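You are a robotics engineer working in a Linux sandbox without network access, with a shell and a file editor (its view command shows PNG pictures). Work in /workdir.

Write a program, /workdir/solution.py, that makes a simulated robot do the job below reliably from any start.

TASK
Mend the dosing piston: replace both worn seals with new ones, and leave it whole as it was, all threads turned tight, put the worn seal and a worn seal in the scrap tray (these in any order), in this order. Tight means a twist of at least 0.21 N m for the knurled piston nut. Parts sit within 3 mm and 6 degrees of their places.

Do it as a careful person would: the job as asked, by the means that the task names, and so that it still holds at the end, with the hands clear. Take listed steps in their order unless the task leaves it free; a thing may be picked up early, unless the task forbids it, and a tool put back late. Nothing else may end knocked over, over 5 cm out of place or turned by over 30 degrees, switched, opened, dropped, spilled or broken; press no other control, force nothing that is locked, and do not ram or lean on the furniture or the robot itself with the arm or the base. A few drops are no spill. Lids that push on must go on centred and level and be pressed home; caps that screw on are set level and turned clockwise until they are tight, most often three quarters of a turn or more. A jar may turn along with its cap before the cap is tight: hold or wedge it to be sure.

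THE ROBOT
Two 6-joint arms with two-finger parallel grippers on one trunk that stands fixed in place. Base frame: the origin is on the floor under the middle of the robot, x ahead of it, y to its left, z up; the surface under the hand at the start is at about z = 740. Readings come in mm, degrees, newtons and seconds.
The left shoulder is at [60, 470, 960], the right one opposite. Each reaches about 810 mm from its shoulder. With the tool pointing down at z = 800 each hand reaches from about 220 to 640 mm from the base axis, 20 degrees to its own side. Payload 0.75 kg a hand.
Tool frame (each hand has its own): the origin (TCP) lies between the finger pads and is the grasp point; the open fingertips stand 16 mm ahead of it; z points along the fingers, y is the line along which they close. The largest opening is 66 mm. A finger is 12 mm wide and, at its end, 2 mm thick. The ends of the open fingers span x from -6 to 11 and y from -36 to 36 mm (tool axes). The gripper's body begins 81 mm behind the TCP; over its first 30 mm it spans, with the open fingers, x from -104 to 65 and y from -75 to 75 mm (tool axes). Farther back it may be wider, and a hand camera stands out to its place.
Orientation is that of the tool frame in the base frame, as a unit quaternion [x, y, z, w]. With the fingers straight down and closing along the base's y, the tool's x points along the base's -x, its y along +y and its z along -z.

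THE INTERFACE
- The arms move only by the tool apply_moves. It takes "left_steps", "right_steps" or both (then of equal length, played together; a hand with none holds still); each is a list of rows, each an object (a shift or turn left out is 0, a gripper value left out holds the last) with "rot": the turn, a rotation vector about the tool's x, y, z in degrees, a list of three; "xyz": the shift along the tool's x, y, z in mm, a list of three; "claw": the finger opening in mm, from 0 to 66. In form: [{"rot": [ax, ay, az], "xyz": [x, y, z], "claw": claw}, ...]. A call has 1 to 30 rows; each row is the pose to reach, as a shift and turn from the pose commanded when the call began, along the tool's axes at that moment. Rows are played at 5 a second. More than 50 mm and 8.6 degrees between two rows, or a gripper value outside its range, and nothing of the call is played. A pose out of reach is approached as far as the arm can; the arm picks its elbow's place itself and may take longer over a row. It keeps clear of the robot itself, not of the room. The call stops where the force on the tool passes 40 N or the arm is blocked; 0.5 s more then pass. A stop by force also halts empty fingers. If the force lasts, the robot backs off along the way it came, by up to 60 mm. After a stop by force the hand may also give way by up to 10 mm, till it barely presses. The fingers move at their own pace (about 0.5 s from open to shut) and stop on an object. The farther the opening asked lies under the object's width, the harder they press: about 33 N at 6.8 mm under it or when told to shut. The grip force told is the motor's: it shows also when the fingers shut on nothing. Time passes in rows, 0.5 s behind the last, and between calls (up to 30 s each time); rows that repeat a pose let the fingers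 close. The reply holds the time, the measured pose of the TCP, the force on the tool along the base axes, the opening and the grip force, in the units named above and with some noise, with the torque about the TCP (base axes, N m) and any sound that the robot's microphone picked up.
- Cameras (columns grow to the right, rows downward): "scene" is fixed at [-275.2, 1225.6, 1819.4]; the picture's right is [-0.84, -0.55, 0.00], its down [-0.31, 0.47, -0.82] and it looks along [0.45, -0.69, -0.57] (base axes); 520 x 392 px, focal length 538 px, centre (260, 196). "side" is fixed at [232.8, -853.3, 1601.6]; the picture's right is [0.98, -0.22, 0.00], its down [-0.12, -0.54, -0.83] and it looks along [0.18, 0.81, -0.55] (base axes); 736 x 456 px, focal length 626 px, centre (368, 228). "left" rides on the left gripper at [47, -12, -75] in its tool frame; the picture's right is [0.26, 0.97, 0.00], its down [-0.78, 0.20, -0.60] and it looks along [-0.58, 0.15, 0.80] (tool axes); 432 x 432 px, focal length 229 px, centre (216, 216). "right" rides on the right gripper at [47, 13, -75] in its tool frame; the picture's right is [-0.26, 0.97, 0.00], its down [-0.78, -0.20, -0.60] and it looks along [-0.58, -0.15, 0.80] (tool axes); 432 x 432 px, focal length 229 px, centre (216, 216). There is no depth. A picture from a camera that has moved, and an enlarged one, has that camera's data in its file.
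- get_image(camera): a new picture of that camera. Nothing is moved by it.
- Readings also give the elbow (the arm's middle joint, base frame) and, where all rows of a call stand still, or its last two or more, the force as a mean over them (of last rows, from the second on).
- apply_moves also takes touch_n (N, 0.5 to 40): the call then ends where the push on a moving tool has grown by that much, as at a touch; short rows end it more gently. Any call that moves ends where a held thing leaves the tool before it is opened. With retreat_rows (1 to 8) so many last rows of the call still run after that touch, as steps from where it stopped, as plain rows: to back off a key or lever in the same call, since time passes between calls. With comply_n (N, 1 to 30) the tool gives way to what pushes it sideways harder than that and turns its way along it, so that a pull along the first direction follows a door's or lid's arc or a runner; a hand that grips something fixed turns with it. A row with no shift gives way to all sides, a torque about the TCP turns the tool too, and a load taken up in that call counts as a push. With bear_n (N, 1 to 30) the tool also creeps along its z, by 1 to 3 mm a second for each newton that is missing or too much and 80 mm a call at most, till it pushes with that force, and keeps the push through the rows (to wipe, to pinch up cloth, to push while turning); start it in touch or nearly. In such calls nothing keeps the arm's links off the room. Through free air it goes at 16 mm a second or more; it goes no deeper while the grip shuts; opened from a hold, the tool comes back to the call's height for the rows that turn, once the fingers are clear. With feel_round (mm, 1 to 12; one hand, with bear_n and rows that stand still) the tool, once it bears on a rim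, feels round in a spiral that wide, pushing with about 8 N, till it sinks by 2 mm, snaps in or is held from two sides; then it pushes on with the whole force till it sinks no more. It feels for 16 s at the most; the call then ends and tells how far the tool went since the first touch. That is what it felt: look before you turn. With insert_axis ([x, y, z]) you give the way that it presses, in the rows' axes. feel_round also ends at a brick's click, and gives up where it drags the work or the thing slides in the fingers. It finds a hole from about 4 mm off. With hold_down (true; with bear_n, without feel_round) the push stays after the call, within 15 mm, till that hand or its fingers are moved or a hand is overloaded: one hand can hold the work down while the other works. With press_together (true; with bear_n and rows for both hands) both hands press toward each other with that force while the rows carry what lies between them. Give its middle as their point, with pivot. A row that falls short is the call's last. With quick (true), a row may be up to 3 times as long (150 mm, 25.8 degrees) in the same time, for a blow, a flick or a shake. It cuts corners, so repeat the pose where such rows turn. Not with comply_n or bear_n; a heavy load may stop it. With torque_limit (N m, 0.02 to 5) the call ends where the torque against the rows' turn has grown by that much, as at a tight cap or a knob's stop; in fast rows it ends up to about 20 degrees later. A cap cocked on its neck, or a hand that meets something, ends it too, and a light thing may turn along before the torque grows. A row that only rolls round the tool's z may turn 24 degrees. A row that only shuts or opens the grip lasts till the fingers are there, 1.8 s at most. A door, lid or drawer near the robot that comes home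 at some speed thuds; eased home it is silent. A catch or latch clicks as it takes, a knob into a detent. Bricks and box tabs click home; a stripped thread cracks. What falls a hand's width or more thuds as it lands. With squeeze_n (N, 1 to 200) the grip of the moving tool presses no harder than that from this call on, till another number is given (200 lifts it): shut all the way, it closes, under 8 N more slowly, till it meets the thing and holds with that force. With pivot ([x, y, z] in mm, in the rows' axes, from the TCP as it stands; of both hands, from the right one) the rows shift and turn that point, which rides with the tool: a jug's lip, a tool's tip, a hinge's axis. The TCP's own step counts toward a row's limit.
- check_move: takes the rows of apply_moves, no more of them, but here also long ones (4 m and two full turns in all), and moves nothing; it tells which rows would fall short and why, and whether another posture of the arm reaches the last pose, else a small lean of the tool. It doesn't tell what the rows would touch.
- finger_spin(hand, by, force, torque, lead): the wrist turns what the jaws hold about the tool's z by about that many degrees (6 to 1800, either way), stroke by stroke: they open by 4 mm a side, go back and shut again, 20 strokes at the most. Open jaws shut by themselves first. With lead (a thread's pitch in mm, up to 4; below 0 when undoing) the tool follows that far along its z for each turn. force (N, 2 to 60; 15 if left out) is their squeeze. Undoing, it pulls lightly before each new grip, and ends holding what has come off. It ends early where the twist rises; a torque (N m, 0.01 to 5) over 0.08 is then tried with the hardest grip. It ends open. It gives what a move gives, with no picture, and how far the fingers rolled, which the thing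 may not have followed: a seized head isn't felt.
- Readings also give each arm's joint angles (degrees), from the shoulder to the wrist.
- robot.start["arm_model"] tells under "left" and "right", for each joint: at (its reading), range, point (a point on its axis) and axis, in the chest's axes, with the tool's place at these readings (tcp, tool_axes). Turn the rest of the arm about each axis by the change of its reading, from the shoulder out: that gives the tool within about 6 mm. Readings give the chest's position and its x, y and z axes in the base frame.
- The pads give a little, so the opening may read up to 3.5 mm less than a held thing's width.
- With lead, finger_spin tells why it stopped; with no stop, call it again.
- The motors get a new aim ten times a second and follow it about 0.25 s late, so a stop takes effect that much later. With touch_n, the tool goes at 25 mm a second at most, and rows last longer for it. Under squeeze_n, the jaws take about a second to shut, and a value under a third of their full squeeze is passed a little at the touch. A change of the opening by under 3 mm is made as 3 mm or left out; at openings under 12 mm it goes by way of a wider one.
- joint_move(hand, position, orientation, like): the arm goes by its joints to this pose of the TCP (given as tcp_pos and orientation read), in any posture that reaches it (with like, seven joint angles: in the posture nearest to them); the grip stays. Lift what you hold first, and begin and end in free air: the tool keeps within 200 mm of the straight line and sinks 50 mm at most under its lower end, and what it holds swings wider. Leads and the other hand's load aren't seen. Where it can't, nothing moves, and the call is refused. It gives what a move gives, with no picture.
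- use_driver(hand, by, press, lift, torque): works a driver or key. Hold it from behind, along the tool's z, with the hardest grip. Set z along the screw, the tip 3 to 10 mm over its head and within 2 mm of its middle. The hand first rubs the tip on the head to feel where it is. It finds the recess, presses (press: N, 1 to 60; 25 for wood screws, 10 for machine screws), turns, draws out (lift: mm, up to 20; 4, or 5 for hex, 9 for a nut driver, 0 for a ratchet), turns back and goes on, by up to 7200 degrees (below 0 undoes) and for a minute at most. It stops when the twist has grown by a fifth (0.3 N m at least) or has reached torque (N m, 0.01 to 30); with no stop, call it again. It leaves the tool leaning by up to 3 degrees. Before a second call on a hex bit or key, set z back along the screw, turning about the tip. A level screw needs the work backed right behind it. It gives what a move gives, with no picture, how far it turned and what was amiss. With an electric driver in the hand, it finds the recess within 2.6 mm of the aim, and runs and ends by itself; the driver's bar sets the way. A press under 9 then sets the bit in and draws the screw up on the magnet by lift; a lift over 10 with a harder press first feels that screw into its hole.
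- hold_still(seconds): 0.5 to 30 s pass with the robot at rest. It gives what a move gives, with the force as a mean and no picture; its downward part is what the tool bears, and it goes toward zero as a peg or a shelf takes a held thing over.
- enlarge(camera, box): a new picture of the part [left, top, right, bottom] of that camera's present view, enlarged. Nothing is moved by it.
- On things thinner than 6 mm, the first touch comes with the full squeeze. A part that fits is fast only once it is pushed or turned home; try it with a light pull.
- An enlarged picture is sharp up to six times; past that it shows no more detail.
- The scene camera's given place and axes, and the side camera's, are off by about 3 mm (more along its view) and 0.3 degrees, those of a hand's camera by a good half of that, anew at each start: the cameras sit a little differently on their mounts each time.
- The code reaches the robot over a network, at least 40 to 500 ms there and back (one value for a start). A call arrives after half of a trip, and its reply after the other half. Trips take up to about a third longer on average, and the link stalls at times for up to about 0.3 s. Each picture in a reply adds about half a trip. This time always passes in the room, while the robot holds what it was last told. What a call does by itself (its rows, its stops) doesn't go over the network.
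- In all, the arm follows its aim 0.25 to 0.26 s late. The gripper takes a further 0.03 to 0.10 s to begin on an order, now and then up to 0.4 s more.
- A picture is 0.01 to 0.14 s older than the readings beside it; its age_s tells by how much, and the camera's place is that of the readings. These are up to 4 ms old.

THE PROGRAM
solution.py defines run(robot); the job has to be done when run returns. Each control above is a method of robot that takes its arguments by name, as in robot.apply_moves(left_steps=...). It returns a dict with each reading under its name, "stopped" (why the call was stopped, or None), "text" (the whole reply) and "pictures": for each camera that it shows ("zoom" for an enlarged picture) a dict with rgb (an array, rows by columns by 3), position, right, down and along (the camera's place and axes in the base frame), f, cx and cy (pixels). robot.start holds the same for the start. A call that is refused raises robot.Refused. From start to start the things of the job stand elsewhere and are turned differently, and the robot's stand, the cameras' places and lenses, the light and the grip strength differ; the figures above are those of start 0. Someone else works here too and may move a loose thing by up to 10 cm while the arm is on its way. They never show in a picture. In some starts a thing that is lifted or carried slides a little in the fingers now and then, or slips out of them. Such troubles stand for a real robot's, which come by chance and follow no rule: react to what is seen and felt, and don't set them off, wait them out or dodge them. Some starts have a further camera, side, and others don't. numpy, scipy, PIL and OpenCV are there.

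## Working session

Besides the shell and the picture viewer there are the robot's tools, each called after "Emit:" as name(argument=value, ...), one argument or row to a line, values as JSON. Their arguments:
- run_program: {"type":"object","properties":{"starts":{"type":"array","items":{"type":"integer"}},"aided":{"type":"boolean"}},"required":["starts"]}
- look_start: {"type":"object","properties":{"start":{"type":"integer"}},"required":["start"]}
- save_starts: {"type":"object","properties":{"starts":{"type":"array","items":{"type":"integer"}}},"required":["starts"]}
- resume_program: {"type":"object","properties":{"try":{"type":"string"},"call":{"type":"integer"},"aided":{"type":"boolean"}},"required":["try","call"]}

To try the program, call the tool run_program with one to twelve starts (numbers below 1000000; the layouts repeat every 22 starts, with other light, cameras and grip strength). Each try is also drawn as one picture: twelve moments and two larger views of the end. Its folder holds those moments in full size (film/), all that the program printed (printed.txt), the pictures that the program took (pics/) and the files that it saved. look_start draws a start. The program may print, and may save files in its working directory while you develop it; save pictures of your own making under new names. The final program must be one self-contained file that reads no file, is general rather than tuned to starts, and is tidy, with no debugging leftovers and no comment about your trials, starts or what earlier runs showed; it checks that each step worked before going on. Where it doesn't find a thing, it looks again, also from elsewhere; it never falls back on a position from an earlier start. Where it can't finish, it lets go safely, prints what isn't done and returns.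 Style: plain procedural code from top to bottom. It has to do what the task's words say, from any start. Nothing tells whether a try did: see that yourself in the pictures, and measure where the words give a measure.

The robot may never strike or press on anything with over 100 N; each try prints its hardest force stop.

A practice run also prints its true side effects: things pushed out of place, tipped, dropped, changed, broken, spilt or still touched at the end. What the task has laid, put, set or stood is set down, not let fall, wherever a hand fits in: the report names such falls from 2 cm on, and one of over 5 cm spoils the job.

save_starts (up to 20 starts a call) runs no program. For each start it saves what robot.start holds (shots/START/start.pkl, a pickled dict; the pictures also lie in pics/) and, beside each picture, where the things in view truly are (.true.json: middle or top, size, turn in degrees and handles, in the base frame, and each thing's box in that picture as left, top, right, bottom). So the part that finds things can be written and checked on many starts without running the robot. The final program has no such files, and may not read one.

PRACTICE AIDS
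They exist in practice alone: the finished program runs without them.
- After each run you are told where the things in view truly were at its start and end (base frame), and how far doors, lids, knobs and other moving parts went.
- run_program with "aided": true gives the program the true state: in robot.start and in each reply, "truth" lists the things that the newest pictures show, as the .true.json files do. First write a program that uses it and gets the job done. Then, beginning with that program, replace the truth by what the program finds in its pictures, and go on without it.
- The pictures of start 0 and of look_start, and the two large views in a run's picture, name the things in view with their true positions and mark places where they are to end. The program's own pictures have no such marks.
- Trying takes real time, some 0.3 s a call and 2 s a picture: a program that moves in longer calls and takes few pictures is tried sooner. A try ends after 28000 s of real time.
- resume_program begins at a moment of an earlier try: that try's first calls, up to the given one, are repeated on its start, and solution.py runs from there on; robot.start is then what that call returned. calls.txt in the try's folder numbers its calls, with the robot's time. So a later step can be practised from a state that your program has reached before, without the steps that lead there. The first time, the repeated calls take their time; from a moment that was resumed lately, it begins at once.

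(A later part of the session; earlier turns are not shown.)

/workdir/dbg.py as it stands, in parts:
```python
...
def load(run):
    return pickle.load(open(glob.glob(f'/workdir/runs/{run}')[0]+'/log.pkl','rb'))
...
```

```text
truly, at the start (base frame, mm): new seal middle [442.0, -18.0, 745.0], turned 173.0 degrees; guide ring middle [492.0, 163.0, 834.0], turned -90.0 degrees; new seal middle [571.0, 96.0, 745.0], turned -57.0 degrees; follower plate middle [492.0, 163.0, 858.0], turned -90.0 degrees; knurled piston nut middle [492.0, 163.0, 872.0], turned -90.0 degrees; worn seal middle [492.0, 163.0, 820.0], turned -90.0 degrees; worn seal middle [492.0, 163.0, 847.0], turned -90.0 degrees; scrap top [529.0, 278.0, 744.0], turned -121.0 degrees; white spares box left front ear middle [380.0, -115.0, 741.0], turned to -0.0 degrees (shut 90.0, open 0.0); knurled coil nut middle [362.0, 443.0, 748.0], turned 90.0 degrees; coil plug middle [427.0, 443.0, 754.0], turned -90.0 degrees; white spares box inner wall middle [323.0, -222.0, 741.0], turned to -0.0 degrees (shut 90.0, open 0.0); white spares box wall top middle [351.0, -222.0, 741.0], turned to -0.0 degrees (shut 90.0, open 0.0); white spares box front wall middle [380.0, -222.0, 741.0], turned to -0.0 degrees (shut 90.0, open 0.0); white spares box left side middle [472.0, -115.0, 741.0], turned to -0.0 degrees (shut 90.0, open 0.0); knurled coil nut middle [362.0, 503.0, 748.0], turned 90.0 degrees
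truly, at the end (base frame, mm): new seal middle [492.0, 162.0, 847.0], turned -174.0 degrees; guide ring middle [492.0, 162.0, 834.0], turned -92.0 degrees; new seal middle [492.0, 163.0, 820.0], turned -77.0 degrees; follower plate middle [492.0, 162.0, 858.0], turned -98.0 degrees; knurled piston nut middle [492.0, 162.0, 871.0], turned -130.0 degrees; worn seal middle [515.0, 300.0, 749.0], turned -77.0 degrees; worn seal middle [562.0, 267.0, 749.0], turned -93.0 degrees; scrap top [534.0, 284.0, 744.0], turned -123.0 degrees; knurled coil nut middle [362.0, 443.0, 748.0], turned 90.0 degrees; knurled coil nut middle [362.0, 503.0, 748.0], turned 90.0 degrees; seal tin middle [372.0, -433.0, 750.0], turned -78.0 degrees; knurled coil nut middle [362.0, 563.0, 748.0], turned 90.0 degrees; coil plug middle [427.0, 443.0, 754.0], turned -90.0 degrees; coil plug middle [427.0, 503.0, 754.0], turned -90.0 degrees; coil plug middle [427.0, 563.0, 754.0], turned -90.0 degrees; white spares box right front ear middle [380.0, -330.0, 741.0], turned to -0.0 degrees (shut 90.0, open 0.0)
truly, parts that move: white spares box left front ear turns from 90 (shut) to 0 (open) degrees: -0 at the start, -0 to -0 on the way, -0 at the end; white spares box inner wall turns from 90 (shut) to 0 (open) degrees: -0 at the start, -0 to -0 on the way, -0 at the end; white spares box wall top turns from 90 (shut) to 0 (open) degrees: -0 at the start, -0 to -0 on the way, -0 at the end; white spares box front wall turns from 90 (shut) to 0 (open) degrees: -0 at the start, -0 to -0 on the way, -0 at the end; white spares box left side turns from 90 (shut) to 0 (open) degrees: -0 at the start, -0 to -0 on the way, -0 at the end; white spares box right front ear turns from 90 (shut) to 0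 (open) degrees: -0 at the start, -0 to -0 on the way, -0 at the end; white spares box left back ear turns from 90 (shut) to 0 (open) degrees: 0 at the start, 0 to 0 on the way, 0 at the end; white spares box left lid wing turns from 90 (shut) to 0 (open) degrees: 0 at the start, 0 to 0 on the way, 0 at the end
Trouble: the follower plate slipped out of the fingers. Taking stock again.
The nut is tight with 0.39 N m.
The piston is mended and the worn seals are in the scrap tray.

start 304: the program ran to its end; ended at 877 s after 609 calls; force stops 0; side effects: none; picture: runs/036_start304/film.png
truly, at the start (base frame, mm): new seal middle [449.0, 129.0, 745.0], turned -55.0 degrees; guide ring middle [442.0, 13.0, 834.0], turned -90.0 degrees; new seal middle [509.0, -140.0, 745.0], turned -39.0 degrees; follower plate middle [442.0, 13.0, 858.0], turned -90.0 degrees; knurled piston nut middle [442.0, 13.0, 872.0], turned -90.0 degrees; worn seal middle [442.0, 13.0, 820.0], turned -90.0 degrees; worn seal middle [442.0, 13.0, 847.0], turned -90.0 degrees; scrap top [378.0, -144.0, 744.0], turned 76.0 degrees; scrap tray middle [378.0, -144.0, 754.0], turned 76.0 degrees; white spares box left front ear middle [330.0, -265.0, 741.0], turned to -0.0 degrees (shut 90.0, open 0.0); knurled coil nut middle [312.0, 293.0, 748.0], turned 90.0 degrees; coil plug middle [377.0, 293.0, 754.0], turned -90.0 degrees; white spares box left side middle [422.0, -265.0, 741.0], turned to -0.0 degrees (shut 90.0, open 0.0); knurled coil nut middle [312.0, 353.0, 748.0], turned 90.0 degrees; bronze silencer middle [454.0, 317.0, 770.0], turned -90.0 degrees; white spares box wall top middle [301.0, -372.0, 741.0], turned to -0.0 degrees (shut 90.0, open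 0.0)
truly, at the end (base frame, mm): new seal middle [442.0, 12.0, 847.0], turned -68.0 degrees; guide ring middle [442.0, 13.0, 834.0], turned -91.0 degrees; new seal middle [443.0, 12.0, 820.0], turned -170.0 degrees; follower plate middle [442.0, 13.0, 858.0], turned -20.0 degrees; knurled piston nut middle [442.0, 13.0, 871.0], turned 58.0 degrees; worn seal middle [400.0, -143.0, 749.0], turned 31.0 degrees; worn seal middle [347.0, -127.0, 749.0], turned -139.0 degrees; scrap top [377.0, -133.0, 744.0], turned 75.0 degrees; knurled coil nut middle [312.0, 413.0, 748.0], turned 90.0 degrees; white spares box right front ear middle [330.0, -480.0, 741.0], turned to -0.0 degrees (shut 90.0, open 0.0); coil plug middle [377.0, 413.0, 754.0], turned -90.0 degrees; seal tin middle [322.0, -583.0, 750.0], turned -78.0 degrees; white spares box inner wall middle [273.0, -372.0, 741.0], turned to -0.0 degrees (shut 90.0, open 0.0); knurled coil nut middle [312.0, 353.0, 748.0], turned 90.0 degrees; white spares box wall top middle [301.0, -372.0, 741.0], turned to -0.0 degrees (shut 90.0, open 0.0); white spares box front wall middle [330.0, -372.0, 741.0], turned to -0.0 degrees (shut 90.0, open 0.0)
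truly, parts that move: white spares box left front ear turns from 90 (shut) to 0 (open) degrees: -0 at the start, -0 to -0 on the way, -0 at the end; white spares box left side turns from 90 (shut) to 0 (open) degrees: -0 at the start, -0 to -0 on the way, -0 at the end; white spares box wall top turns from 90 (shut) to 0 (open) degrees: -0 at the start, -0 to -0 on the way, -0 at the end; white spares box right front ear turns from 90 (shut) to 0 (open) degrees: -0 at the start, -0 to -0 on the way, -0 at the end; white spares box inner wall turns from 90 (shut) to 0 (open) degrees: -0 at the start, -0 to -0 on the way, -0 at the end; white spares box front wall turns from 90 (shut) to 0 (open) degrees: -0 at the start, -0 to -0 on the way, -0 at the end; white spares box right side turns from 90 (shut) to 0 (open) degrees: -0 at the start, -0 to -0 on the way, -0 at the end; white spares box left back ear turns from 90 (shut) to 0 (open) degrees: 0 at the start, 0 to 0 on the way, 0 at the end
Trouble: the follower plate slipped out of the fingers. Taking stock again.
Trouble: the new seal is not where it was. Taking stock again.
The nut is tight with 0.42 N m.
The piston is mended and the worn seals are in the scrap tray.

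start 305: the program ran to its end; ended at 889 s after 560 calls; force stops 0; side effects: none; picture: runs/036_start305/film.png
truly, at the start (base frame, mm): new seal middle [528.0, 32.0, 745.0], turned 67.0 degrees; guide ring middle [492.0, 213.0, 834.0], turned -90.0 degrees; new seal middle [585.0, 143.0, 745.0], turned -121.0 degrees; follower plate middle [492.0, 213.0, 858.0], turned -90.0 degrees; knurled piston nut middle [492.0, 213.0, 872.0], turned -90.0 degrees; worn seal middle [492.0, 213.0, 820.0], turned -90.0 degrees; worn seal middle [492.0, 213.0, 847.0], turned -90.0 degrees; scrap top [358.0, 276.0, 744.0], turned 60.0 degrees; white spares box left front ear middle [380.0, -65.0, 741.0], turned to -0.0 degrees (shut 90.0, open 0.0); white spares box left side middle [472.0, -65.0, 741.0], turned to -0.0 degrees (shut 90.0, open 0.0); white spares box wall top middle [351.0, -172.0, 741.0], turned to -0.0 degrees (shut 90.0, open 0.0); white spares box inner wall middle [323.0, -172.0, 741.0], turned to -0.0 degrees (shut 90.0, open 0.0); white spares box front wall middle [380.0, -172.0, 741.0], turned to -0.0 degrees (shut 90.0, open 0.0); white spares box middle [472.0, -172.0, 741.0], turned -90.0 degrees; knurled coil nut middle [362.0, 493.0, 748.0], turned 90.0 degrees; coil plug middle [427.0, 493.0, 754.0], turned -90.0 degrees
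truly, at the end (base frame, mm): new seal middle [492.0, 213.0, 820.0], turned 76.0 degrees; guide ring middle [492.0, 213.0, 834.0], turned -97.0 degrees; new seal middle [492.0, 213.0, 847.0], turned -147.0 degrees; follower plate middle [492.0, 213.0, 858.0], turned -95.0 degrees; knurled piston nut middle [492.0, 212.0, 871.0], turned -63.0 degrees; worn seal middle [384.0, 261.0, 749.0], turned -112.0 degrees; worn seal middle [334.0, 287.0, 749.0], turned -53.0 degrees; scrap top [362.0, 272.0, 744.0], turned 61.0 degrees; knurled coil nut middle [362.0, 493.0, 748.0], turned 90.0 degrees; knurled coil nut middle [362.0, 553.0, 748.0], turned 90.0 degrees; seal tin middle [372.0, -383.0, 750.0], turned -78.0 degrees; coil plug middle [427.0, 493.0, 754.0], turned -90.0 degrees; knurled coil nut middle [362.0, 613.0, 748.0], turned 90.0 degrees; coil plug middle [427.0, 553.0, 754.0], turned -90.0 degrees; coil plug middle [427.0, 613.0, 754.0], turned -90.0 degrees; bronze silencer middle [504.0, 517.0, 770.0], turned -90.0 degrees
truly, parts that move: white spares box left front ear turns from 90 (shut) to 0 (open) degrees: -0 at the start, -0 to -0 on the way, -0 at the end; white spares box left side turns from 90 (shut) to 0 (open) degrees: -0 at the start, -0 to -0 on the way, -0 at the end; white spares box wall top turns from 90 (shut) to 0 (open) degrees: -0 at the start, -0 to -0 on the way, -0 at the end; white spares box inner wall turns from 90 (shut) to 0 (open) degrees: -0 at the start, -0 to -0 on the way, -0 at the end; white spares box front wall turns from 90 (shut) to 0 (open) degrees: -0 at the start, -0 to -0 on the way, -0 at the end; white spares box left back ear turns from 90 (shut) to 0 (open) degrees: 0 at the start, 0 to 0 on the way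, 0 at the end; white spares box left lid wing turns from 90 (shut) to 0 (open) degrees: 0 at the start, 0 to 0 on the way, 0 at the end; white spares box back wall turns from 90 (shut) to 0 (open) degrees: -0 at the start, -0 to -0 on the way, -0 at the end
The nut is tight with 0.42 N m.
The piston is mended and the worn seals are in the scrap tray.

start 306: the program ran to its end; ended at 774 s after 528 calls; force stops 0; side effects: none; picture: runs/036_start306/film.png
truly, at the start (base frame, mm): new seal middle [275.0, 129.0, 745.0], turned -109.0 degrees; guide ring middle [442.0, 113.0, 834.0], turned -90.0 degrees; new seal middle [458.0, -6.0, 745.0], turned -84.0 degrees; follower plate middle [442.0, 113.0, 858.0], turned -90.0 degrees; knurled piston nut middle [442.0, 113.0, 872.0], turned -90.0 degrees; worn seal middle [442.0, 113.0, 820.0], turned -90.0 degrees; worn seal middle [442.0, 113.0, 847.0], turned -90.0 degrees; scrap top [450.0, 254.0, 744.0], turned -87.0 degrees; white spares box left front ear middle [330.0, -165.0, 741.0], turned to -0.0 degrees (shut 90.0, open 0.0); white spares box left side middle [422.0, -165.0, 741.0], turned to -0.0 degrees (shut 90.0, open 0.0); white spares box left back ear middle [514.0, -166.0, 741.0], turned to 0.0 degrees (shut 90.0, open 0.0); white spares box front wall middle [330.0, -272.0, 741.0], turned to -0.0 degrees (shut 90.0, open 0.0); white spares box wall top middle [301.0, -272.0, 741.0], turned to -0.0 degrees (shut 90.0, open 0.0); scrap tray middle [450.0, 254.0, 754.0], turned -87.0 degrees; piston leaflet middle [661.0, 108.0, 873.0], turned -95.0 degrees; white spares box middle [422.0, -272.0, 741.0], turned -90.0 degrees
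truly, at the end (base frame, mm): new seal middle [442.0, 113.0, 847.0], turned -98.0 degrees; guide ring middle [442.0, 113.0, 834.0], turned -92.0 degrees; new seal middle [442.0, 113.0, 820.0], turned -80.0 degrees; follower plate middle [443.0, 112.0, 858.0], turned -93.0 degrees; knurled piston nut middle [442.0, 112.0, 871.0], turned -57.0 degrees; worn seal middle [427.0, 251.0, 749.0], turned -6.0 degrees; worn seal middle [483.0, 254.0, 749.0], turned -44.0 degrees; scrap top [453.0, 251.0, 744.0], turned -87.0 degrees; seal tin middle [322.0, -483.0, 750.0], turned -78.0 degrees; knurled coil nut middle [312.0, 453.0, 748.0], turned 90.0 degrees; knurled coil nut middle [312.0, 513.0, 748.0], turned 90.0 degrees; knurled coil nut middle [312.0, 393.0, 748.0], turned 90.0 degrees; coil plug middle [377.0, 453.0, 754.0], turned -90.0 degrees; coil plug middle [377.0, 513.0, 754.0], turned -90.0 degrees; coil plug middle [377.0, 393.0, 754.0], turned -90.0 degrees; white spares box right front ear middle [330.0, -380.0, 741.0], turned to -0.0 degrees (shut 90.0, open 0.0)
truly, parts that move: white spares box left front ear turns from 90 (shut) to 0 (open) degrees: -0 at the start, -0 to -0 on the way, -0 at the end; white spares box left side turns from 90 (shut) to 0 (open) degrees: -0 at the start, -0 to -0 on the way, -0 at the end; white spares box left back ear turns from 90 (shut) to 0 (open) degrees: 0 at the start, 0 to 0 on the way, 0 at the end; white spares box front wall turns from 90 (shut) to 0 (open) degrees: -0 at the start, -0 to -0 on the way, -0 at the end; white spares box wall top turns from 90 (shut) to 0 (open) degrees: -0 at the start, -0 to -0 on the way, -0 at the end; white spares box right front ear turns from 90 (shut) to 0 (open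) degrees: -0 at the start, -0 to -0 on the way, -0 at the end; white spares box right side turns from 90 (shut) to 0 (open) degrees: -0 at the start, -0 to -0 on the way, -0 at the end; white spares box inner wall turns from 90 (shut) to 0 (open) degrees: -0 at the start, -0 to -0 on the way, -0 at the end
The nut is tight with 0.39 N m.
The piston is mended and the worn seals are in the scrap tray.

start 307: the program ran to its end; ended at 745 s after 532 calls; force stops 0; side effects: none; picture: runs/036_start307/film.png
truly, at the start (base frame, mm): new seal middle [465.0, 128.0, 745.0], turned 179.0 degrees; guide ring middle [392.0, 163.0, 834.0], turned -90.0 degrees; new seal middle [454.0, 54.0, 745.0], turned 116.0 degrees; follower plate middle [392.0, 163.0, 858.0], turned -90.0 degrees; knurled piston nut middle [392.0, 163.0, 872.0], turned -90.0 degrees; worn seal middle [392.0, 163.0, 820.0], turned -90.0 degrees; worn seal middle [392.0, 163.0, 847.0], turned -90.0 degrees; scrap top [391.0, 302.0, 744.0], turned -91.0 degrees; white spares box left front ear middle [280.0, -115.0, 741.0], turned to -0.0 degrees (shut 90.0, open 0.0); white spares box left side middle [372.0, -115.0, 741.0], turned to -0.0 degrees (shut 90.0, open 0.0); white spares box left back ear middle [464.0, -116.0, 741.0], turned to 0.0 degrees (shut 90.0, open 0.0); white spares box front wall middle [280.0, -222.0, 741.0], turned to -0.0 degrees (shut 90.0, open 0.0); white spares box wall top middle [251.0, -222.0, 741.0], turned to -0.0 degrees (shut 90.0, open 0.0); white spares box inner wall middle [223.0, -222.0, 741.0], turned to -0.0 degrees (shut 90.0, open 0.0); white spares box middle [372.0, -222.0, 741.0], turned -90.0 degrees; bronze silencer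 middle [404.0, 467.0, 770.0], turned -90.0 degrees
truly, at the end (base frame, mm): new seal middle [392.0, 163.0, 820.0], turned -175.0 degrees; guide ring middle [392.0, 163.0, 834.0], turned -34.0 degrees; new seal middle [392.0, 162.0, 847.0], turned 117.0 degrees; follower plate middle [392.0, 163.0, 858.0], turned -94.0 degrees; knurled piston nut middle [392.0, 162.0, 871.0], turned -60.0 degrees; worn seal middle [363.0, 300.0, 749.0], turned -16.0 degrees; worn seal middle [420.0, 298.0, 749.0], turned -142.0 degrees; scrap top [396.0, 299.0, 744.0], turned -91.0 degrees; knurled coil nut middle [262.0, 443.0, 748.0], turned 90.0 degrees; knurled coil nut middle [262.0, 503.0, 748.0], turned 90.0 degrees; coil plug middle [327.0, 443.0, 754.0], turned -90.0 degrees; coil plug middle [327.0, 503.0, 754.0], turned -90.0 degrees; bronze silencer middle [404.0, 467.0, 770.0], turned -90.0 degrees; seal tin middle [272.0, -433.0, 750.0], turned -78.0 degrees; knurled coil nut middle [262.0, 563.0, 748.0], turned 90.0 degrees; bronze silencer middle [404.0, 537.0, 770.0], turned -90.0 degrees
truly, parts that move: white spares box left front ear turns from 90 (shut) to 0 (open) degrees: -0 at the start, -0 to -0 on the way, -0 at the end; white spares box left side turns from 90 (shut) to 0 (open) degrees: -0 at the start, -0 to -0 on the way, -0 at the end; white spares box left back ear turns from 90 (shut) to 0 (open) degrees: 0 at the start, 0 to 0 on the way, 0 at the end; white spares box front wall turns from 90 (shut) to 0 (open) degrees: -0 at the start, -0 to -0 on the way, -0 at the end; white spares box wall top turns from 90 (shut) to 0 (open) degrees: -0 at the start, -0 to -0 on the way, -0 at the end; white spares box inner wall turns from 90 (shut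) to 0 (open) degrees: -0 at the start, -0 to -0 on the way, -0 at the end; white spares box right front ear turns from 90 (shut) to 0 (open) degrees: -0 at the start, -0 to -0 on the way, -0 at the end; white spares box right side turns from 90 (shut) to 0 (open) degrees: -0 at the start, -0 to -0 on the way, -0 at the end
Trouble: the guide ring is not where it was. Taking stock again.
The nut is tight with 0.37 N m.
The piston is mended and the worn seals are in the scrap tray.

start 308: the program ran to its end; ended at 899 s after 570 calls; force stops 0; side effects: none; picture: runs/036_start308/film.png
truly, at the start (base frame, mm): new seal middle [639.0, 78.0, 745.0], turned -90.0 degrees; guide ring middle [542.0, 163.0, 834.0], turned -90.0 degrees; new seal middle [406.0, 2.0, 745.0], turned 19.0 degrees; follower plate middle [542.0, 163.0, 858.0], turned -90.0 degrees; knurled piston nut middle [542.0, 163.0, 872.0], turned -90.0 degrees; worn seal middle [542.0, 163.0, 820.0], turned -90.0 degrees; worn seal middle [542.0, 163.0, 847.0], turned -90.0 degrees; scrap top [410.0, 182.0, 744.0], turned -119.0 degrees; white spares box left front ear middle [430.0, -115.0, 741.0], turned to -0.0 degrees (shut 90.0, open 0.0); white spares box inner wall middle [373.0, -222.0, 741.0], turned to -0.0 degrees (shut 90.0, open 0.0); white spares box wall top middle [401.0, -222.0, 741.0], turned to -0.0 degrees (shut 90.0, open 0.0); white spares box left side middle [522.0, -115.0, 741.0], turned to -0.0 degrees (shut 90.0, open 0.0); white spares box front wall middle [430.0, -222.0, 741.0], turned to -0.0 degrees (shut 90.0, open 0.0); scrap tray middle [410.0, 182.0, 754.0], turned -119.0 degrees; white spares box middle [522.0, -222.0, 741.0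], turned -90.0 degrees; white spares box left back ear middle [614.0, -115.0, 741.0], turned to 0.0 degrees (shut 90.0, open 0.0)
truly, at the end (base frame, mm): new seal middle [542.0, 162.0, 820.0], turned -113.0 degrees; guide ring middle [542.0, 162.0, 834.0], turned -92.0 degrees; new seal middle [542.0, 163.0, 847.0], turned 38.0 degrees; follower plate middle [542.0, 162.0, 858.0], turned -92.0 degrees; knurled piston nut middle [542.0, 163.0, 872.0], turned -34.0 degrees; worn seal middle [443.0, 163.0, 749.0], turned -94.0 degrees; worn seal middle [388.0, 192.0, 749.0], turned -91.0 degrees; scrap top [412.0, 178.0, 744.0], turned -119.0 degrees; knurled coil nut middle [412.0, 443.0, 748.0], turned 90.0 degrees; knurled coil nut middle [412.0, 503.0, 748.0], turned 90.0 degrees; seal tin middle [422.0, -432.0, 750.0], turned -78.0 degrees; knurled coil nut middle [412.0, 563.0, 748.0], turned 90.0 degrees; coil plug middle [477.0, 443.0, 754.0], turned -90.0 degrees; coil plug middle [477.0, 503.0, 754.0], turned -90.0 degrees; coil plug middle [477.0, 563.0, 754.0], turned -90.0 degrees; fuse carton middle [512.0, -437.0, 750.0], turned -96.0 degrees
truly, parts that move: white spares box left front ear turns from 90 (shut) to 0 (open) degrees: -0 at the start, -0 to -0 on the way, -0 at the end; white spares box inner wall turns from 90 (shut) to 0 (open) degrees: -0 at the start, -0 to -0 on the way, -0 at the end; white spares box wall top turns from 90 (shut) to 0 (open) degrees: -0 at the start, -0 to -0 on the way, -0 at the end; white spares box left side turns from 90 (shut) to 0 (open) degrees: -0 at the start, -0 to -0 on the way, -0 at the end; white spares box front wall turns from 90 (shut) to 0 (open) degrees: -0 at the start, -0 to -0 on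 the way, -0 at the end; white spares box left back ear turns from 90 (shut) to 0 (open) degrees: 0 at the start, 0 to 0 on the way, 0 at the end; white spares box right front ear turns from 90 (shut) to 0 (open) degrees: -0 at the start, -0 to -0 on the way, -0 at the end; white spares box left lid wing turns from 90 (shut) to 0 (open) degrees: 0 at the start, 0 to 0 on the way, 0 at the end
The nut is tight with 0.35 N m.
The piston is mended and the worn seals are in the scrap tray.

start 309: the program ran to its end; ended at 967 s after 546 calls; force stops 0; side effects: none; picture: runs/036_start309/film.png
truly, at the start (base frame, mm): new seal middle [548.0, 206.0, 745.0], turned -124.0 degrees; guide ring middle [442.0, 163.0, 834.0], turned -90.0 degrees; new seal middle [297.0, 55.0, 745.0], turned -176.0 degrees; follower plate middle [442.0, 163.0, 858.0], turned -90.0 degrees; knurled piston nut middle [442.0, 163.0, 872.0], turned -90.0 degrees; worn seal middle [442.0, 163.0, 820.0], turned -90.0 degrees; worn seal middle [442.0, 163.0, 847.0], turned -90.0 degrees; scrap top [347.0, 263.0, 744.0], turned -59.0 degrees; bronze silencer middle [454.0, 467.0, 770.0], turned -90.0 degrees; coil plug middle [377.0, 443.0, 754.0], turned -90.0 degrees; pressure gauge middle [510.0, 467.0, 778.0], turned -90.0 degrees; knurled coil nut middle [312.0, 443.0, 748.0], turned 90.0 degrees; white spares box left front ear middle [330.0, -115.0, 741.0], turned to -0.0 degrees (shut 90.0, open 0.0); coil plug middle [377.0, 503.0, 754.0], turned -90.0 degrees; scrap tray middle [347.0, 263.0, 754.0], turned -59.0 degrees; bronze silencer middle [454.0, 537.0, 770.0], turned -90.0 degrees
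truly, at the end (base frame, mm): new seal middle [442.0, 162.0, 820.0], turned -46.0 degrees; guide ring middle [443.0, 163.0, 834.0], turned -133.0 degrees; new seal middle [442.0, 162.0, 847.0], turned -159.0 degrees; follower plate middle [442.0, 163.0, 858.0], turned -94.0 degrees; knurled piston nut middle [442.0, 162.0, 871.0], turned -40.0 degrees; worn seal middle [374.0, 279.0, 749.0], turned -51.0 degrees; worn seal middle [326.0, 247.0, 749.0], turned -60.0 degrees; scrap top [350.0, 261.0, 744.0], turned -58.0 degrees; seal tin middle [322.0, -433.0, 750.0], turned -78.0 degrees; knurled coil nut middle [312.0, 443.0, 748.0], turned 90.0 degrees; knurled coil nut middle [312.0, 503.0, 748.0], turned 90.0 degrees; coil plug middle [377.0, 443.0, 754.0], turned -90.0 degrees; knurled coil nut middle [312.0, 563.0, 748.0], turned 90.0 degrees; coil plug middle [377.0, 503.0, 754.0], turned -90.0 degrees; coil plug middle [377.0, 563.0, 754.0], turned -90.0 degrees; bronze silencer middle [454.0, 467.0, 770.0], turned -90.0 degrees
truly, parts that move: white spares box left front ear turns from 90 (shut) to 0 (open) degrees: -0 at the start, -0 to -0 on the way, -0 at the end; white spares box right front ear turns from 90 (shut) to 0 (open) degrees: -0 at the start, -0 to -0 on the way, -0 at the end; white spares box left side turns from 90 (shut) to 0 (open) degrees: -0 at the start, -0 to -0 on the way, -0 at the end; white spares box left back ear turns from 90 (shut) to 0 (open) degrees: 0 at the start, 0 to 0 on the way, 0 at the end; white spares box left lid wing turns from 90 (shut) to 0 (open) degrees: 0 at the start, 0 to 0 on the way, 0 at the end; white spares box front wall turns from 90 (shut) to 0 (open) degrees: -0 at the start, -0 to -0 on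 the way, -0 at the end; white spares box wall top turns from 90 (shut) to 0 (open) degrees: -0 at the start, -0 to -0 on the way, -0 at the end; white spares box inner wall turns from 90 (shut) to 0 (open) degrees: -0 at the start, -0 to -0 on the way, -0 at the end
The nut is tight with 0.40 N m.
The piston is mended and the worn seals are in the scrap tray.

start 310: the program ran to its end; ended at 842 s after 588 calls; force stops 0; side effects: none; picture: runs/036_start310/film.png
truly, at the start (base frame, mm): new seal middle [363.0, -94.0, 745.0], turned 148.0 degrees; guide ring middle [392.0, 63.0, 834.0], turned -90.0 degrees; new seal middle [466.0, -128.0, 745.0], turned 30.0 degrees; follower plate middle [392.0, 63.0, 858.0], turned -90.0 degrees; knurled piston nut middle [392.0, 63.0, 872.0], turned -90.0 degrees; worn seal middle [392.0, 63.0, 820.0], turned -90.0 degrees; worn seal middle [392.0, 63.0, 847.0], turned -90.0 degrees; scrap top [410.0, 191.0, 744.0], turned -69.0 degrees; scrap tray middle [410.0, 191.0, 754.0], turned -69.0 degrees; white spares box left front ear middle [280.0, -215.0, 741.0], turned to -0.0 degrees (shut 90.0, open 0.0); white spares box left side middle [372.0, -215.0, 741.0], turned to -0.0 degrees (shut 90.0, open 0.0); bronze silencer middle [404.0, 367.0, 770.0], turned -90.0 degrees; coil plug middle [327.0, 343.0, 754.0], turned -90.0 degrees; pressure gauge middle [460.0, 367.0, 778.0], turned -90.0 degrees; knurled coil nut middle [262.0, 343.0, 748.0], turned 90.0 degrees; white spares box left back ear middle [464.0, -216.0, 741.0], turned to 0.0 degrees (shut 90.0, open 0.0)
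truly, at the end (base frame, mm): new seal middle [392.0, 63.0, 847.0], turned -18.0 degrees; guide ring middle [392.0, 63.0, 834.0], turned -89.0 degrees; new seal middle [392.0, 63.0, 820.0], turned -30.0 degrees; follower plate middle [392.0, 63.0, 858.0], turned -91.0 degrees; knurled piston nut middle [392.0, 62.0, 871.0], turned -61.0 degrees; worn seal middle [437.0, 201.0, 749.0], turned -53.0 degrees; worn seal middle [385.0, 181.0, 749.0], turned -99.0 degrees; scrap top [411.0, 190.0, 744.0], turned -69.0 degrees; knurled coil nut middle [262.0, 463.0, 748.0], turned 90.0 degrees; seal tin middle [272.0, -533.0, 750.0], turned -78.0 degrees; coil plug middle [327.0, 463.0, 754.0], turned -90.0 degrees; knurled coil nut middle [262.0, 403.0, 748.0], turned 90.0 degrees; coil plug middle [327.0, 402.0, 754.0], turned -90.0 degrees; bronze silencer middle [404.0, 437.0, 770.0], turned -90.0 degrees; white spares box right front ear middle [280.0, -430.0, 741.0], turned to -0.0 degrees (shut 90.0, open 0.0); fuse carton middle [362.0, -537.0, 750.0], turned -96.0 degrees
truly, parts that move: white spares box left front ear turns from 90 (shut) to 0 (open) degrees: -0 at the start, -0 to -0 on the way, -0 at the end; white spares box left side turns from 90 (shut) to 0 (open) degrees: -0 at the start, -0 to -0 on the way, -0 at the end; white spares box left back ear turns from 90 (shut) to 0 (open) degrees: 0 at the start, 0 to 0 on the way, 0 at the end; white spares box right front ear turns from 90 (shut) to 0 (open) degrees: -0 at the start, -0 to -0 on the way, -0 at the end; white spares box right side turns from 90 (shut) to 0 (open) degrees: -0 at the start, -0 to -0 on the way, -0 at the end; white spares box wall top turns from 90 (shut) to 0 (open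) degrees: -0 at the start, -0 to -0 on the way, -0 at the end; white spares box front wall turns from 90 (shut) to 0 (open) degrees: -0 at the start, -0 to -0 on the way, -0 at the end; white spares box inner wall turns from 90 (shut) to 0 (open) degrees: -0 at the start, -0 to -0 on the way, -0 at the end
The nut is tight with 0.38 N m.
The piston is mended and the worn seals are in the scrap tray.

start 311: the program ran to its end; ended at 906 s after 504 calls; force stops 0; side effects: none; picture: runs/036_start311/film.png
truly, at the start (base frame, mm): new seal middle [293.0, 8.0, 745.0], turned 128.0 degrees; guide ring middle [392.0, 113.0, 834.0], turned -90.0 degrees; new seal middle [316.0, 103.0, 745.0], turned -81.0 degrees; follower plate middle [392.0, 113.0, 858.0], turned -90.0 degrees; knurled piston nut middle [392.0, 113.0, 872.0], turned -90.0 degrees; worn seal middle [392.0, 113.0, 820.0], turned -90.0 degrees; worn seal middle [392.0, 113.0, 847.0], turned -90.0 degrees; scrap top [346.0, 225.0, 744.0], turned -80.0 degrees; white spares box left front ear middle [280.0, -165.0, 741.0], turned to -0.0 degrees (shut 90.0, open 0.0); white spares box left side middle [372.0, -165.0, 741.0], turned to -0.0 degrees (shut 90.0, open 0.0); white spares box left back ear middle [464.0, -165.0, 741.0], turned to 0.0 degrees (shut 90.0, open 0.0); scrap tray middle [346.0, 225.0, 754.0], turned -80.0 degrees; white spares box front wall middle [280.0, -272.0, 741.0], turned to -0.0 degrees (shut 90.0, open 0.0); white spares box wall top middle [251.0, -272.0, 741.0], turned to -0.0 degrees (shut 90.0, open 0.0); coil plug middle [327.0, 393.0, 754.0], turned -90.0 degrees; bronze silencer middle [404.0, 418.0, 770.0], turned -90.0 degrees
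truly, at the end (base frame, mm): new seal middle [392.0, 113.0, 847.0], turned 151.0 degrees; guide ring middle [392.0, 113.0, 834.0], turned -84.0 degrees; new seal middle [392.0, 112.0, 820.0], turned 34.0 degrees; follower plate middle [392.0, 113.0, 858.0], turned -93.0 degrees; knurled piston nut middle [392.0, 113.0, 872.0], turned -42.0 degrees; worn seal middle [378.0, 225.0, 749.0], turned 130.0 degrees; worn seal middle [323.0, 216.0, 749.0], turned 75.0 degrees; scrap top [348.0, 219.0, 744.0], turned -81.0 degrees; seal tin middle [272.0, -482.0, 750.0], turned -78.0 degrees; knurled coil nut middle [262.0, 453.0, 748.0], turned 90.0 degrees; coil plug middle [327.0, 453.0, 754.0], turned -90.0 degrees; knurled coil nut middle [262.0, 513.0, 748.0], turned 90.0 degrees; coil plug middle [327.0, 513.0, 754.0], turned -90.0 degrees; bronze silencer middle [404.0, 488.0, 770.0], turned -90.0 degrees; knurled coil nut middle [262.0, 393.0, 748.0], turned 90.0 degrees; coil plug middle [327.0, 393.0, 754.0], turned -90.0 degrees
truly, parts that move: white spares box left front ear turns from 90 (shut) to 0 (open) degrees: -0 at the start, -0 to -0 on the way, -0 at the end; white spares box left side turns from 90 (shut) to 0 (open) degrees: -0 at the start, -0 to -0 on the way, -0 at the end; white spares box left back ear turns from 90 (shut) to 0 (open) degrees: 0 at the start, 0 to 0 on the way, 0 at the end; white spares box front wall turns from 90 (shut) to 0 (open) degrees: -0 at the start, -0 to -0 on the way, -0 at the end; white spares box wall top turns from 90 (shut) to 0 (open) degrees: -0 at the start, -0 to -0 on the way, -0 at the end; white spares box right front ear turns from 90 (shut) to 0 (open) degrees: -0 at the start, -0 to -0 on the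 way, -0 at the end; white spares box right side turns from 90 (shut) to 0 (open) degrees: -0 at the start, -0 to -0 on the way, -0 at the end; white spares box left lid wing turns from 90 (shut) to 0 (open) degrees: 0 at the start, 0 to 0 on the way, 0 at the end
The nut is tight with 0.40 N m.
The piston is mended and the worn seals are in the scrap tray.
```

```bash
cd /workdir; grep -h " askew " runs/03[46]*/log.txt | grep -v TROUBLE | sed 's/  */ /g' | cut -c1-90; grep -B12 -A22 "hung askew" runs/036_start300/log.txt | grep -v "spotted\|leaflet\|  tray" | sed 's/  */ /g' | cut -c1-120
```

```text
 578 861.4 askew worn seal [-0.84 -0.42 1.25] 26.72 0.45
 490 648.7 askew nut [-0.79 0.03 -4.65] 0.28 0.57
 558 754.7 askew worn seal [ 2.64 -0.57 -2.29] 26.42 0.42
 576 894.7 askew worn seal [-1.34 -0.08 2.96] 31.46 0.48
 316 417.1 askew guide ring [-2.82 3.11 -3.1 ] 31.03 0.3
 563 746.0 askew worn seal [ 1.26 1.01 -0.14] 25.84 0.46
 536 697.0 askew worn seal [-1.37 -0.06 1.47] 33.88 0.5
 323 488.8 askew new seal [-1.7 0.79 -4.14] 30.37 0.63
 361 553.6 askew new seal [-6.63 2.61 -4.97] 41.26 0.38
 592 914.4 askew worn seal [-0. -0.76 0.26] 21.5 0.46
 539 918.8 askew worn seal [ 0.58 -0.56 -1.73] 21.69 0.45
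 598 799.9 askew worn seal [ 1.87 0.32 -0.42] 29.11 0.5
 135 205.1 askew follower plate [-7.41 0.76 -5.24] 44.11 0.34
 566 796.5 askew worn seal [-0.2 1.16 -0.67] 29.86 0.51
 131 184.3 askew follower plate [-6.54 8.65 -4.67] 9.91 0.3
 225 332.6 askew new seal [18.11 24.51 0.29] 103.79 0.25
 234 358.1 askew worn seal [-7.03 1.19 -2.89] 37.1 0.3
 600 847.5 askew worn seal [ 2.29 -0.07 -0.6 ] 28.84 0.48
 551 856.6 askew worn seal [-0.49 -0.85 0.24] 28.42 0.47
 519 743.0 askew worn seal [ 0.55 -0.18 -1.28] 22.56 0.5
 241 336.7 askew guide ring [-17.33 27.27 -0.13] 90.68 0.12
 247 352.6 askew new seal [-5.33 -0.63 -4.33] 28.08 0.33
 523 714.8 askew worn seal [-0.3 -0.73 0.84] 29.47 0.48
 561 865.6 askew worn seal [-1.88 -0.84 1.35] 34.15 0.46
 536 929.8 askew worn seal [-2. -0.32 3.01] 29.65 0.45
 578 810.5 askew worn seal [ 2.58 -1.81 -3.03] 24.59 0.45
 495 872.5 askew worn seal [-1.1 -0.29 0.91] 29.0 0.48
 312 469.9 stack [0.49 0.52 0.39 0.78 0.39 0.28 0.3 0.31 0.34 0.33 0.3 ]
 312 469.9 measure [ 0.26 -0.27 -1.12] [0.26 0.75] 0.78 [-0.05 1.8 -2.15]
 312 469.9 CHECKPOINT build 3
 312 469.9 PICK follower plate left [287. 203. 741.] cost 6 lean 0 yaw -40 room 24
 315 478.3 measure [-0.02 0.27 -0.23] [-0.57 -0.43] 0.67 [-0.02 2.52 -2.15]
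 317 480.5 measure failed [-5.01 2.25 -0.87] [-0.21 -0.39] 0.01
 317 480.5 TROUBLE the follower plate is not where it was
 323 488.8 askew new seal [-1.7 0.79 -4.14] 30.37 0.63
 323 488.8 ASKEW new seal left [440. 157. 851.] cost 122 lean 0 yaw 15 room 7
 325 495.7 again [ 1.11 -0.48 -3.51] 31.09 0.6
 328 500.1 settled 2 [ 0.42 -0.48 -0.06]
 329 503.2 shut new seal 48.3 6.5 [-0.18 -0.38 0.34]
 329 503.2 TROUBLE the new seal hung askew on the spindle
 335 509.0 crept 10 [ 0.7 -0.3 9.5] 2.0 -1.1
 343 526.6 PARK new seal left [327. 102. 741.] cost 18 lean 0 yaw 0 room 23
 345 533.9 spot [np.float64(0.08), np.float64(0.0), np.float64(0.0)]
 355 546.5 crept -17.34 [ 0.4 -0.8 -15.9] 0 1.7
 355 546.5 down [ 0.17 0.14 -10.56]
 361 553.6 askew new seal [-6.63 2.61 -4.97] 41.26 0.38
 363 559.6 stack [0.41 0.42 0.53 0.46 0.25 0.23 0.16 0.15 0.16 0.19 0.18]
 363 559.6 measure [-0.97 1.06 0.59] [-0.86 -0.5 ] 0.53 [ 0.28 2.73 -2.14]
 369 578.9 CHECKPOINT build 2
```

```bash
cd /workdir && cat > an35.py <<'E'
import glob,pickle,numpy as np,re
for f in sorted(glob.glob('runs/0[23]*/log.txt')):
    T=[l.split() for l in open(f)]
    if not any('slipped' in t for t in T): continue
    try: L=pickle.load(open(f[:-3]+'pkl','rb'))['log']
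    except Exception: continue
    base=int(T[0][0]) if T[0][2]=='CHECKPOINT' else 0
    for t in T:
        if t[2:3]==['shut']: last=t
        if 'slipped' in t:
            n=int(t[0])-base; m=int(last[0])-base
            if n>len(L): continue
            h='left' if abs(L[m-1][2].get('left_finger_force',0))>2 else 'right'
            print(f[5:17],' '.join(t[4:6]),'calls',n-m,'dt %.0f'%(float(t[1])-float(last[1])),'from',np.round(L[m-1][2][h+'_tcp_pos']),'prev',np.round(L[n-2][4][h+'_tcp_pos']) if len(L[n-2])>4 else '','to',np.round(L[n-1][2][h+'_tcp_pos']))
E
python3 an35.py
```

```text
021_start1/l new seal calls 2 dt 3 from [301.  54. 760.] prev [301.  54. 760.] to [301.  53. 924.]
022_start16/ follower plate calls 1 dt 1 from [301. 118. 763.] prev [301. 117. 763.] to [302. 118. 795.]
024_start21/ new seal calls 145 dt 351 from [359. -25. 758.] prev [394.  18. 796.] to [393.  17. 760.]
024_start3/l follower plate calls 6 dt 11 from [396. 110. 873.] prev [458. 224. 922.] to [481. 239. 839.]
029_start10/ nut slipped calls 8 dt 9 from [444. 114. 891.] prev [443. 115. 898.] to [446. 113. 921.]
029_start10/ nut slipped calls 1 dt 2 from [443. 114. 890.] prev [444. 115. 890.] to [456. 133. 890.]
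029_start10/ worn seal calls 6 dt 11 from [447. 112. 858.] prev [320. -26. 923.] to [309.  -3. 817.]
031_start10/ new seal calls 2 dt 4 from [409.  11. 756.] prev [409.  11. 756.] to [409.  10. 925.]
031_start10/ nut slipped calls 2 dt 3 from [326.  77. 757.] prev [326.  77. 757.] to [325.  76. 922.]
031_start10/ nut slipped calls 2 dt 2 from [324.  77. 758.] prev [324.  77. 758.] to [324.  76. 917.]
031_start12/ guide ring calls 2 dt 3 from [286. -76. 761.] prev [286. -76. 761.] to [288. -77. 800.]
031_start4/l follower plate calls 2 dt 2 from [317. -34. 759.] prev [317. -34. 759.] to [318. -32. 880.]
031_start4/l nut slipped calls 3 dt 5 from [293. 125. 760.] prev [293. 125. 791.] to [450.  88. 916.]
032_start10/ nut slipped calls 109 dt 128 from [496. 231. 760.] prev [329.  64. 920.] to [317.  90. 817.]
032_start10/ nut slipped calls 1 dt 1 from [319.  92. 758.] prev [320.  91. 758.] to [320.  90. 788.]
036_start303 follower plate calls 6 dt 8 from [494. 158. 872.] prev [428.  41. 920.] to [410.  64. 809.]
036_start304 follower plate calls 3 dt 6 from [441.   7. 875.] prev [441.   8. 900.] to [330. -42. 924.]
```

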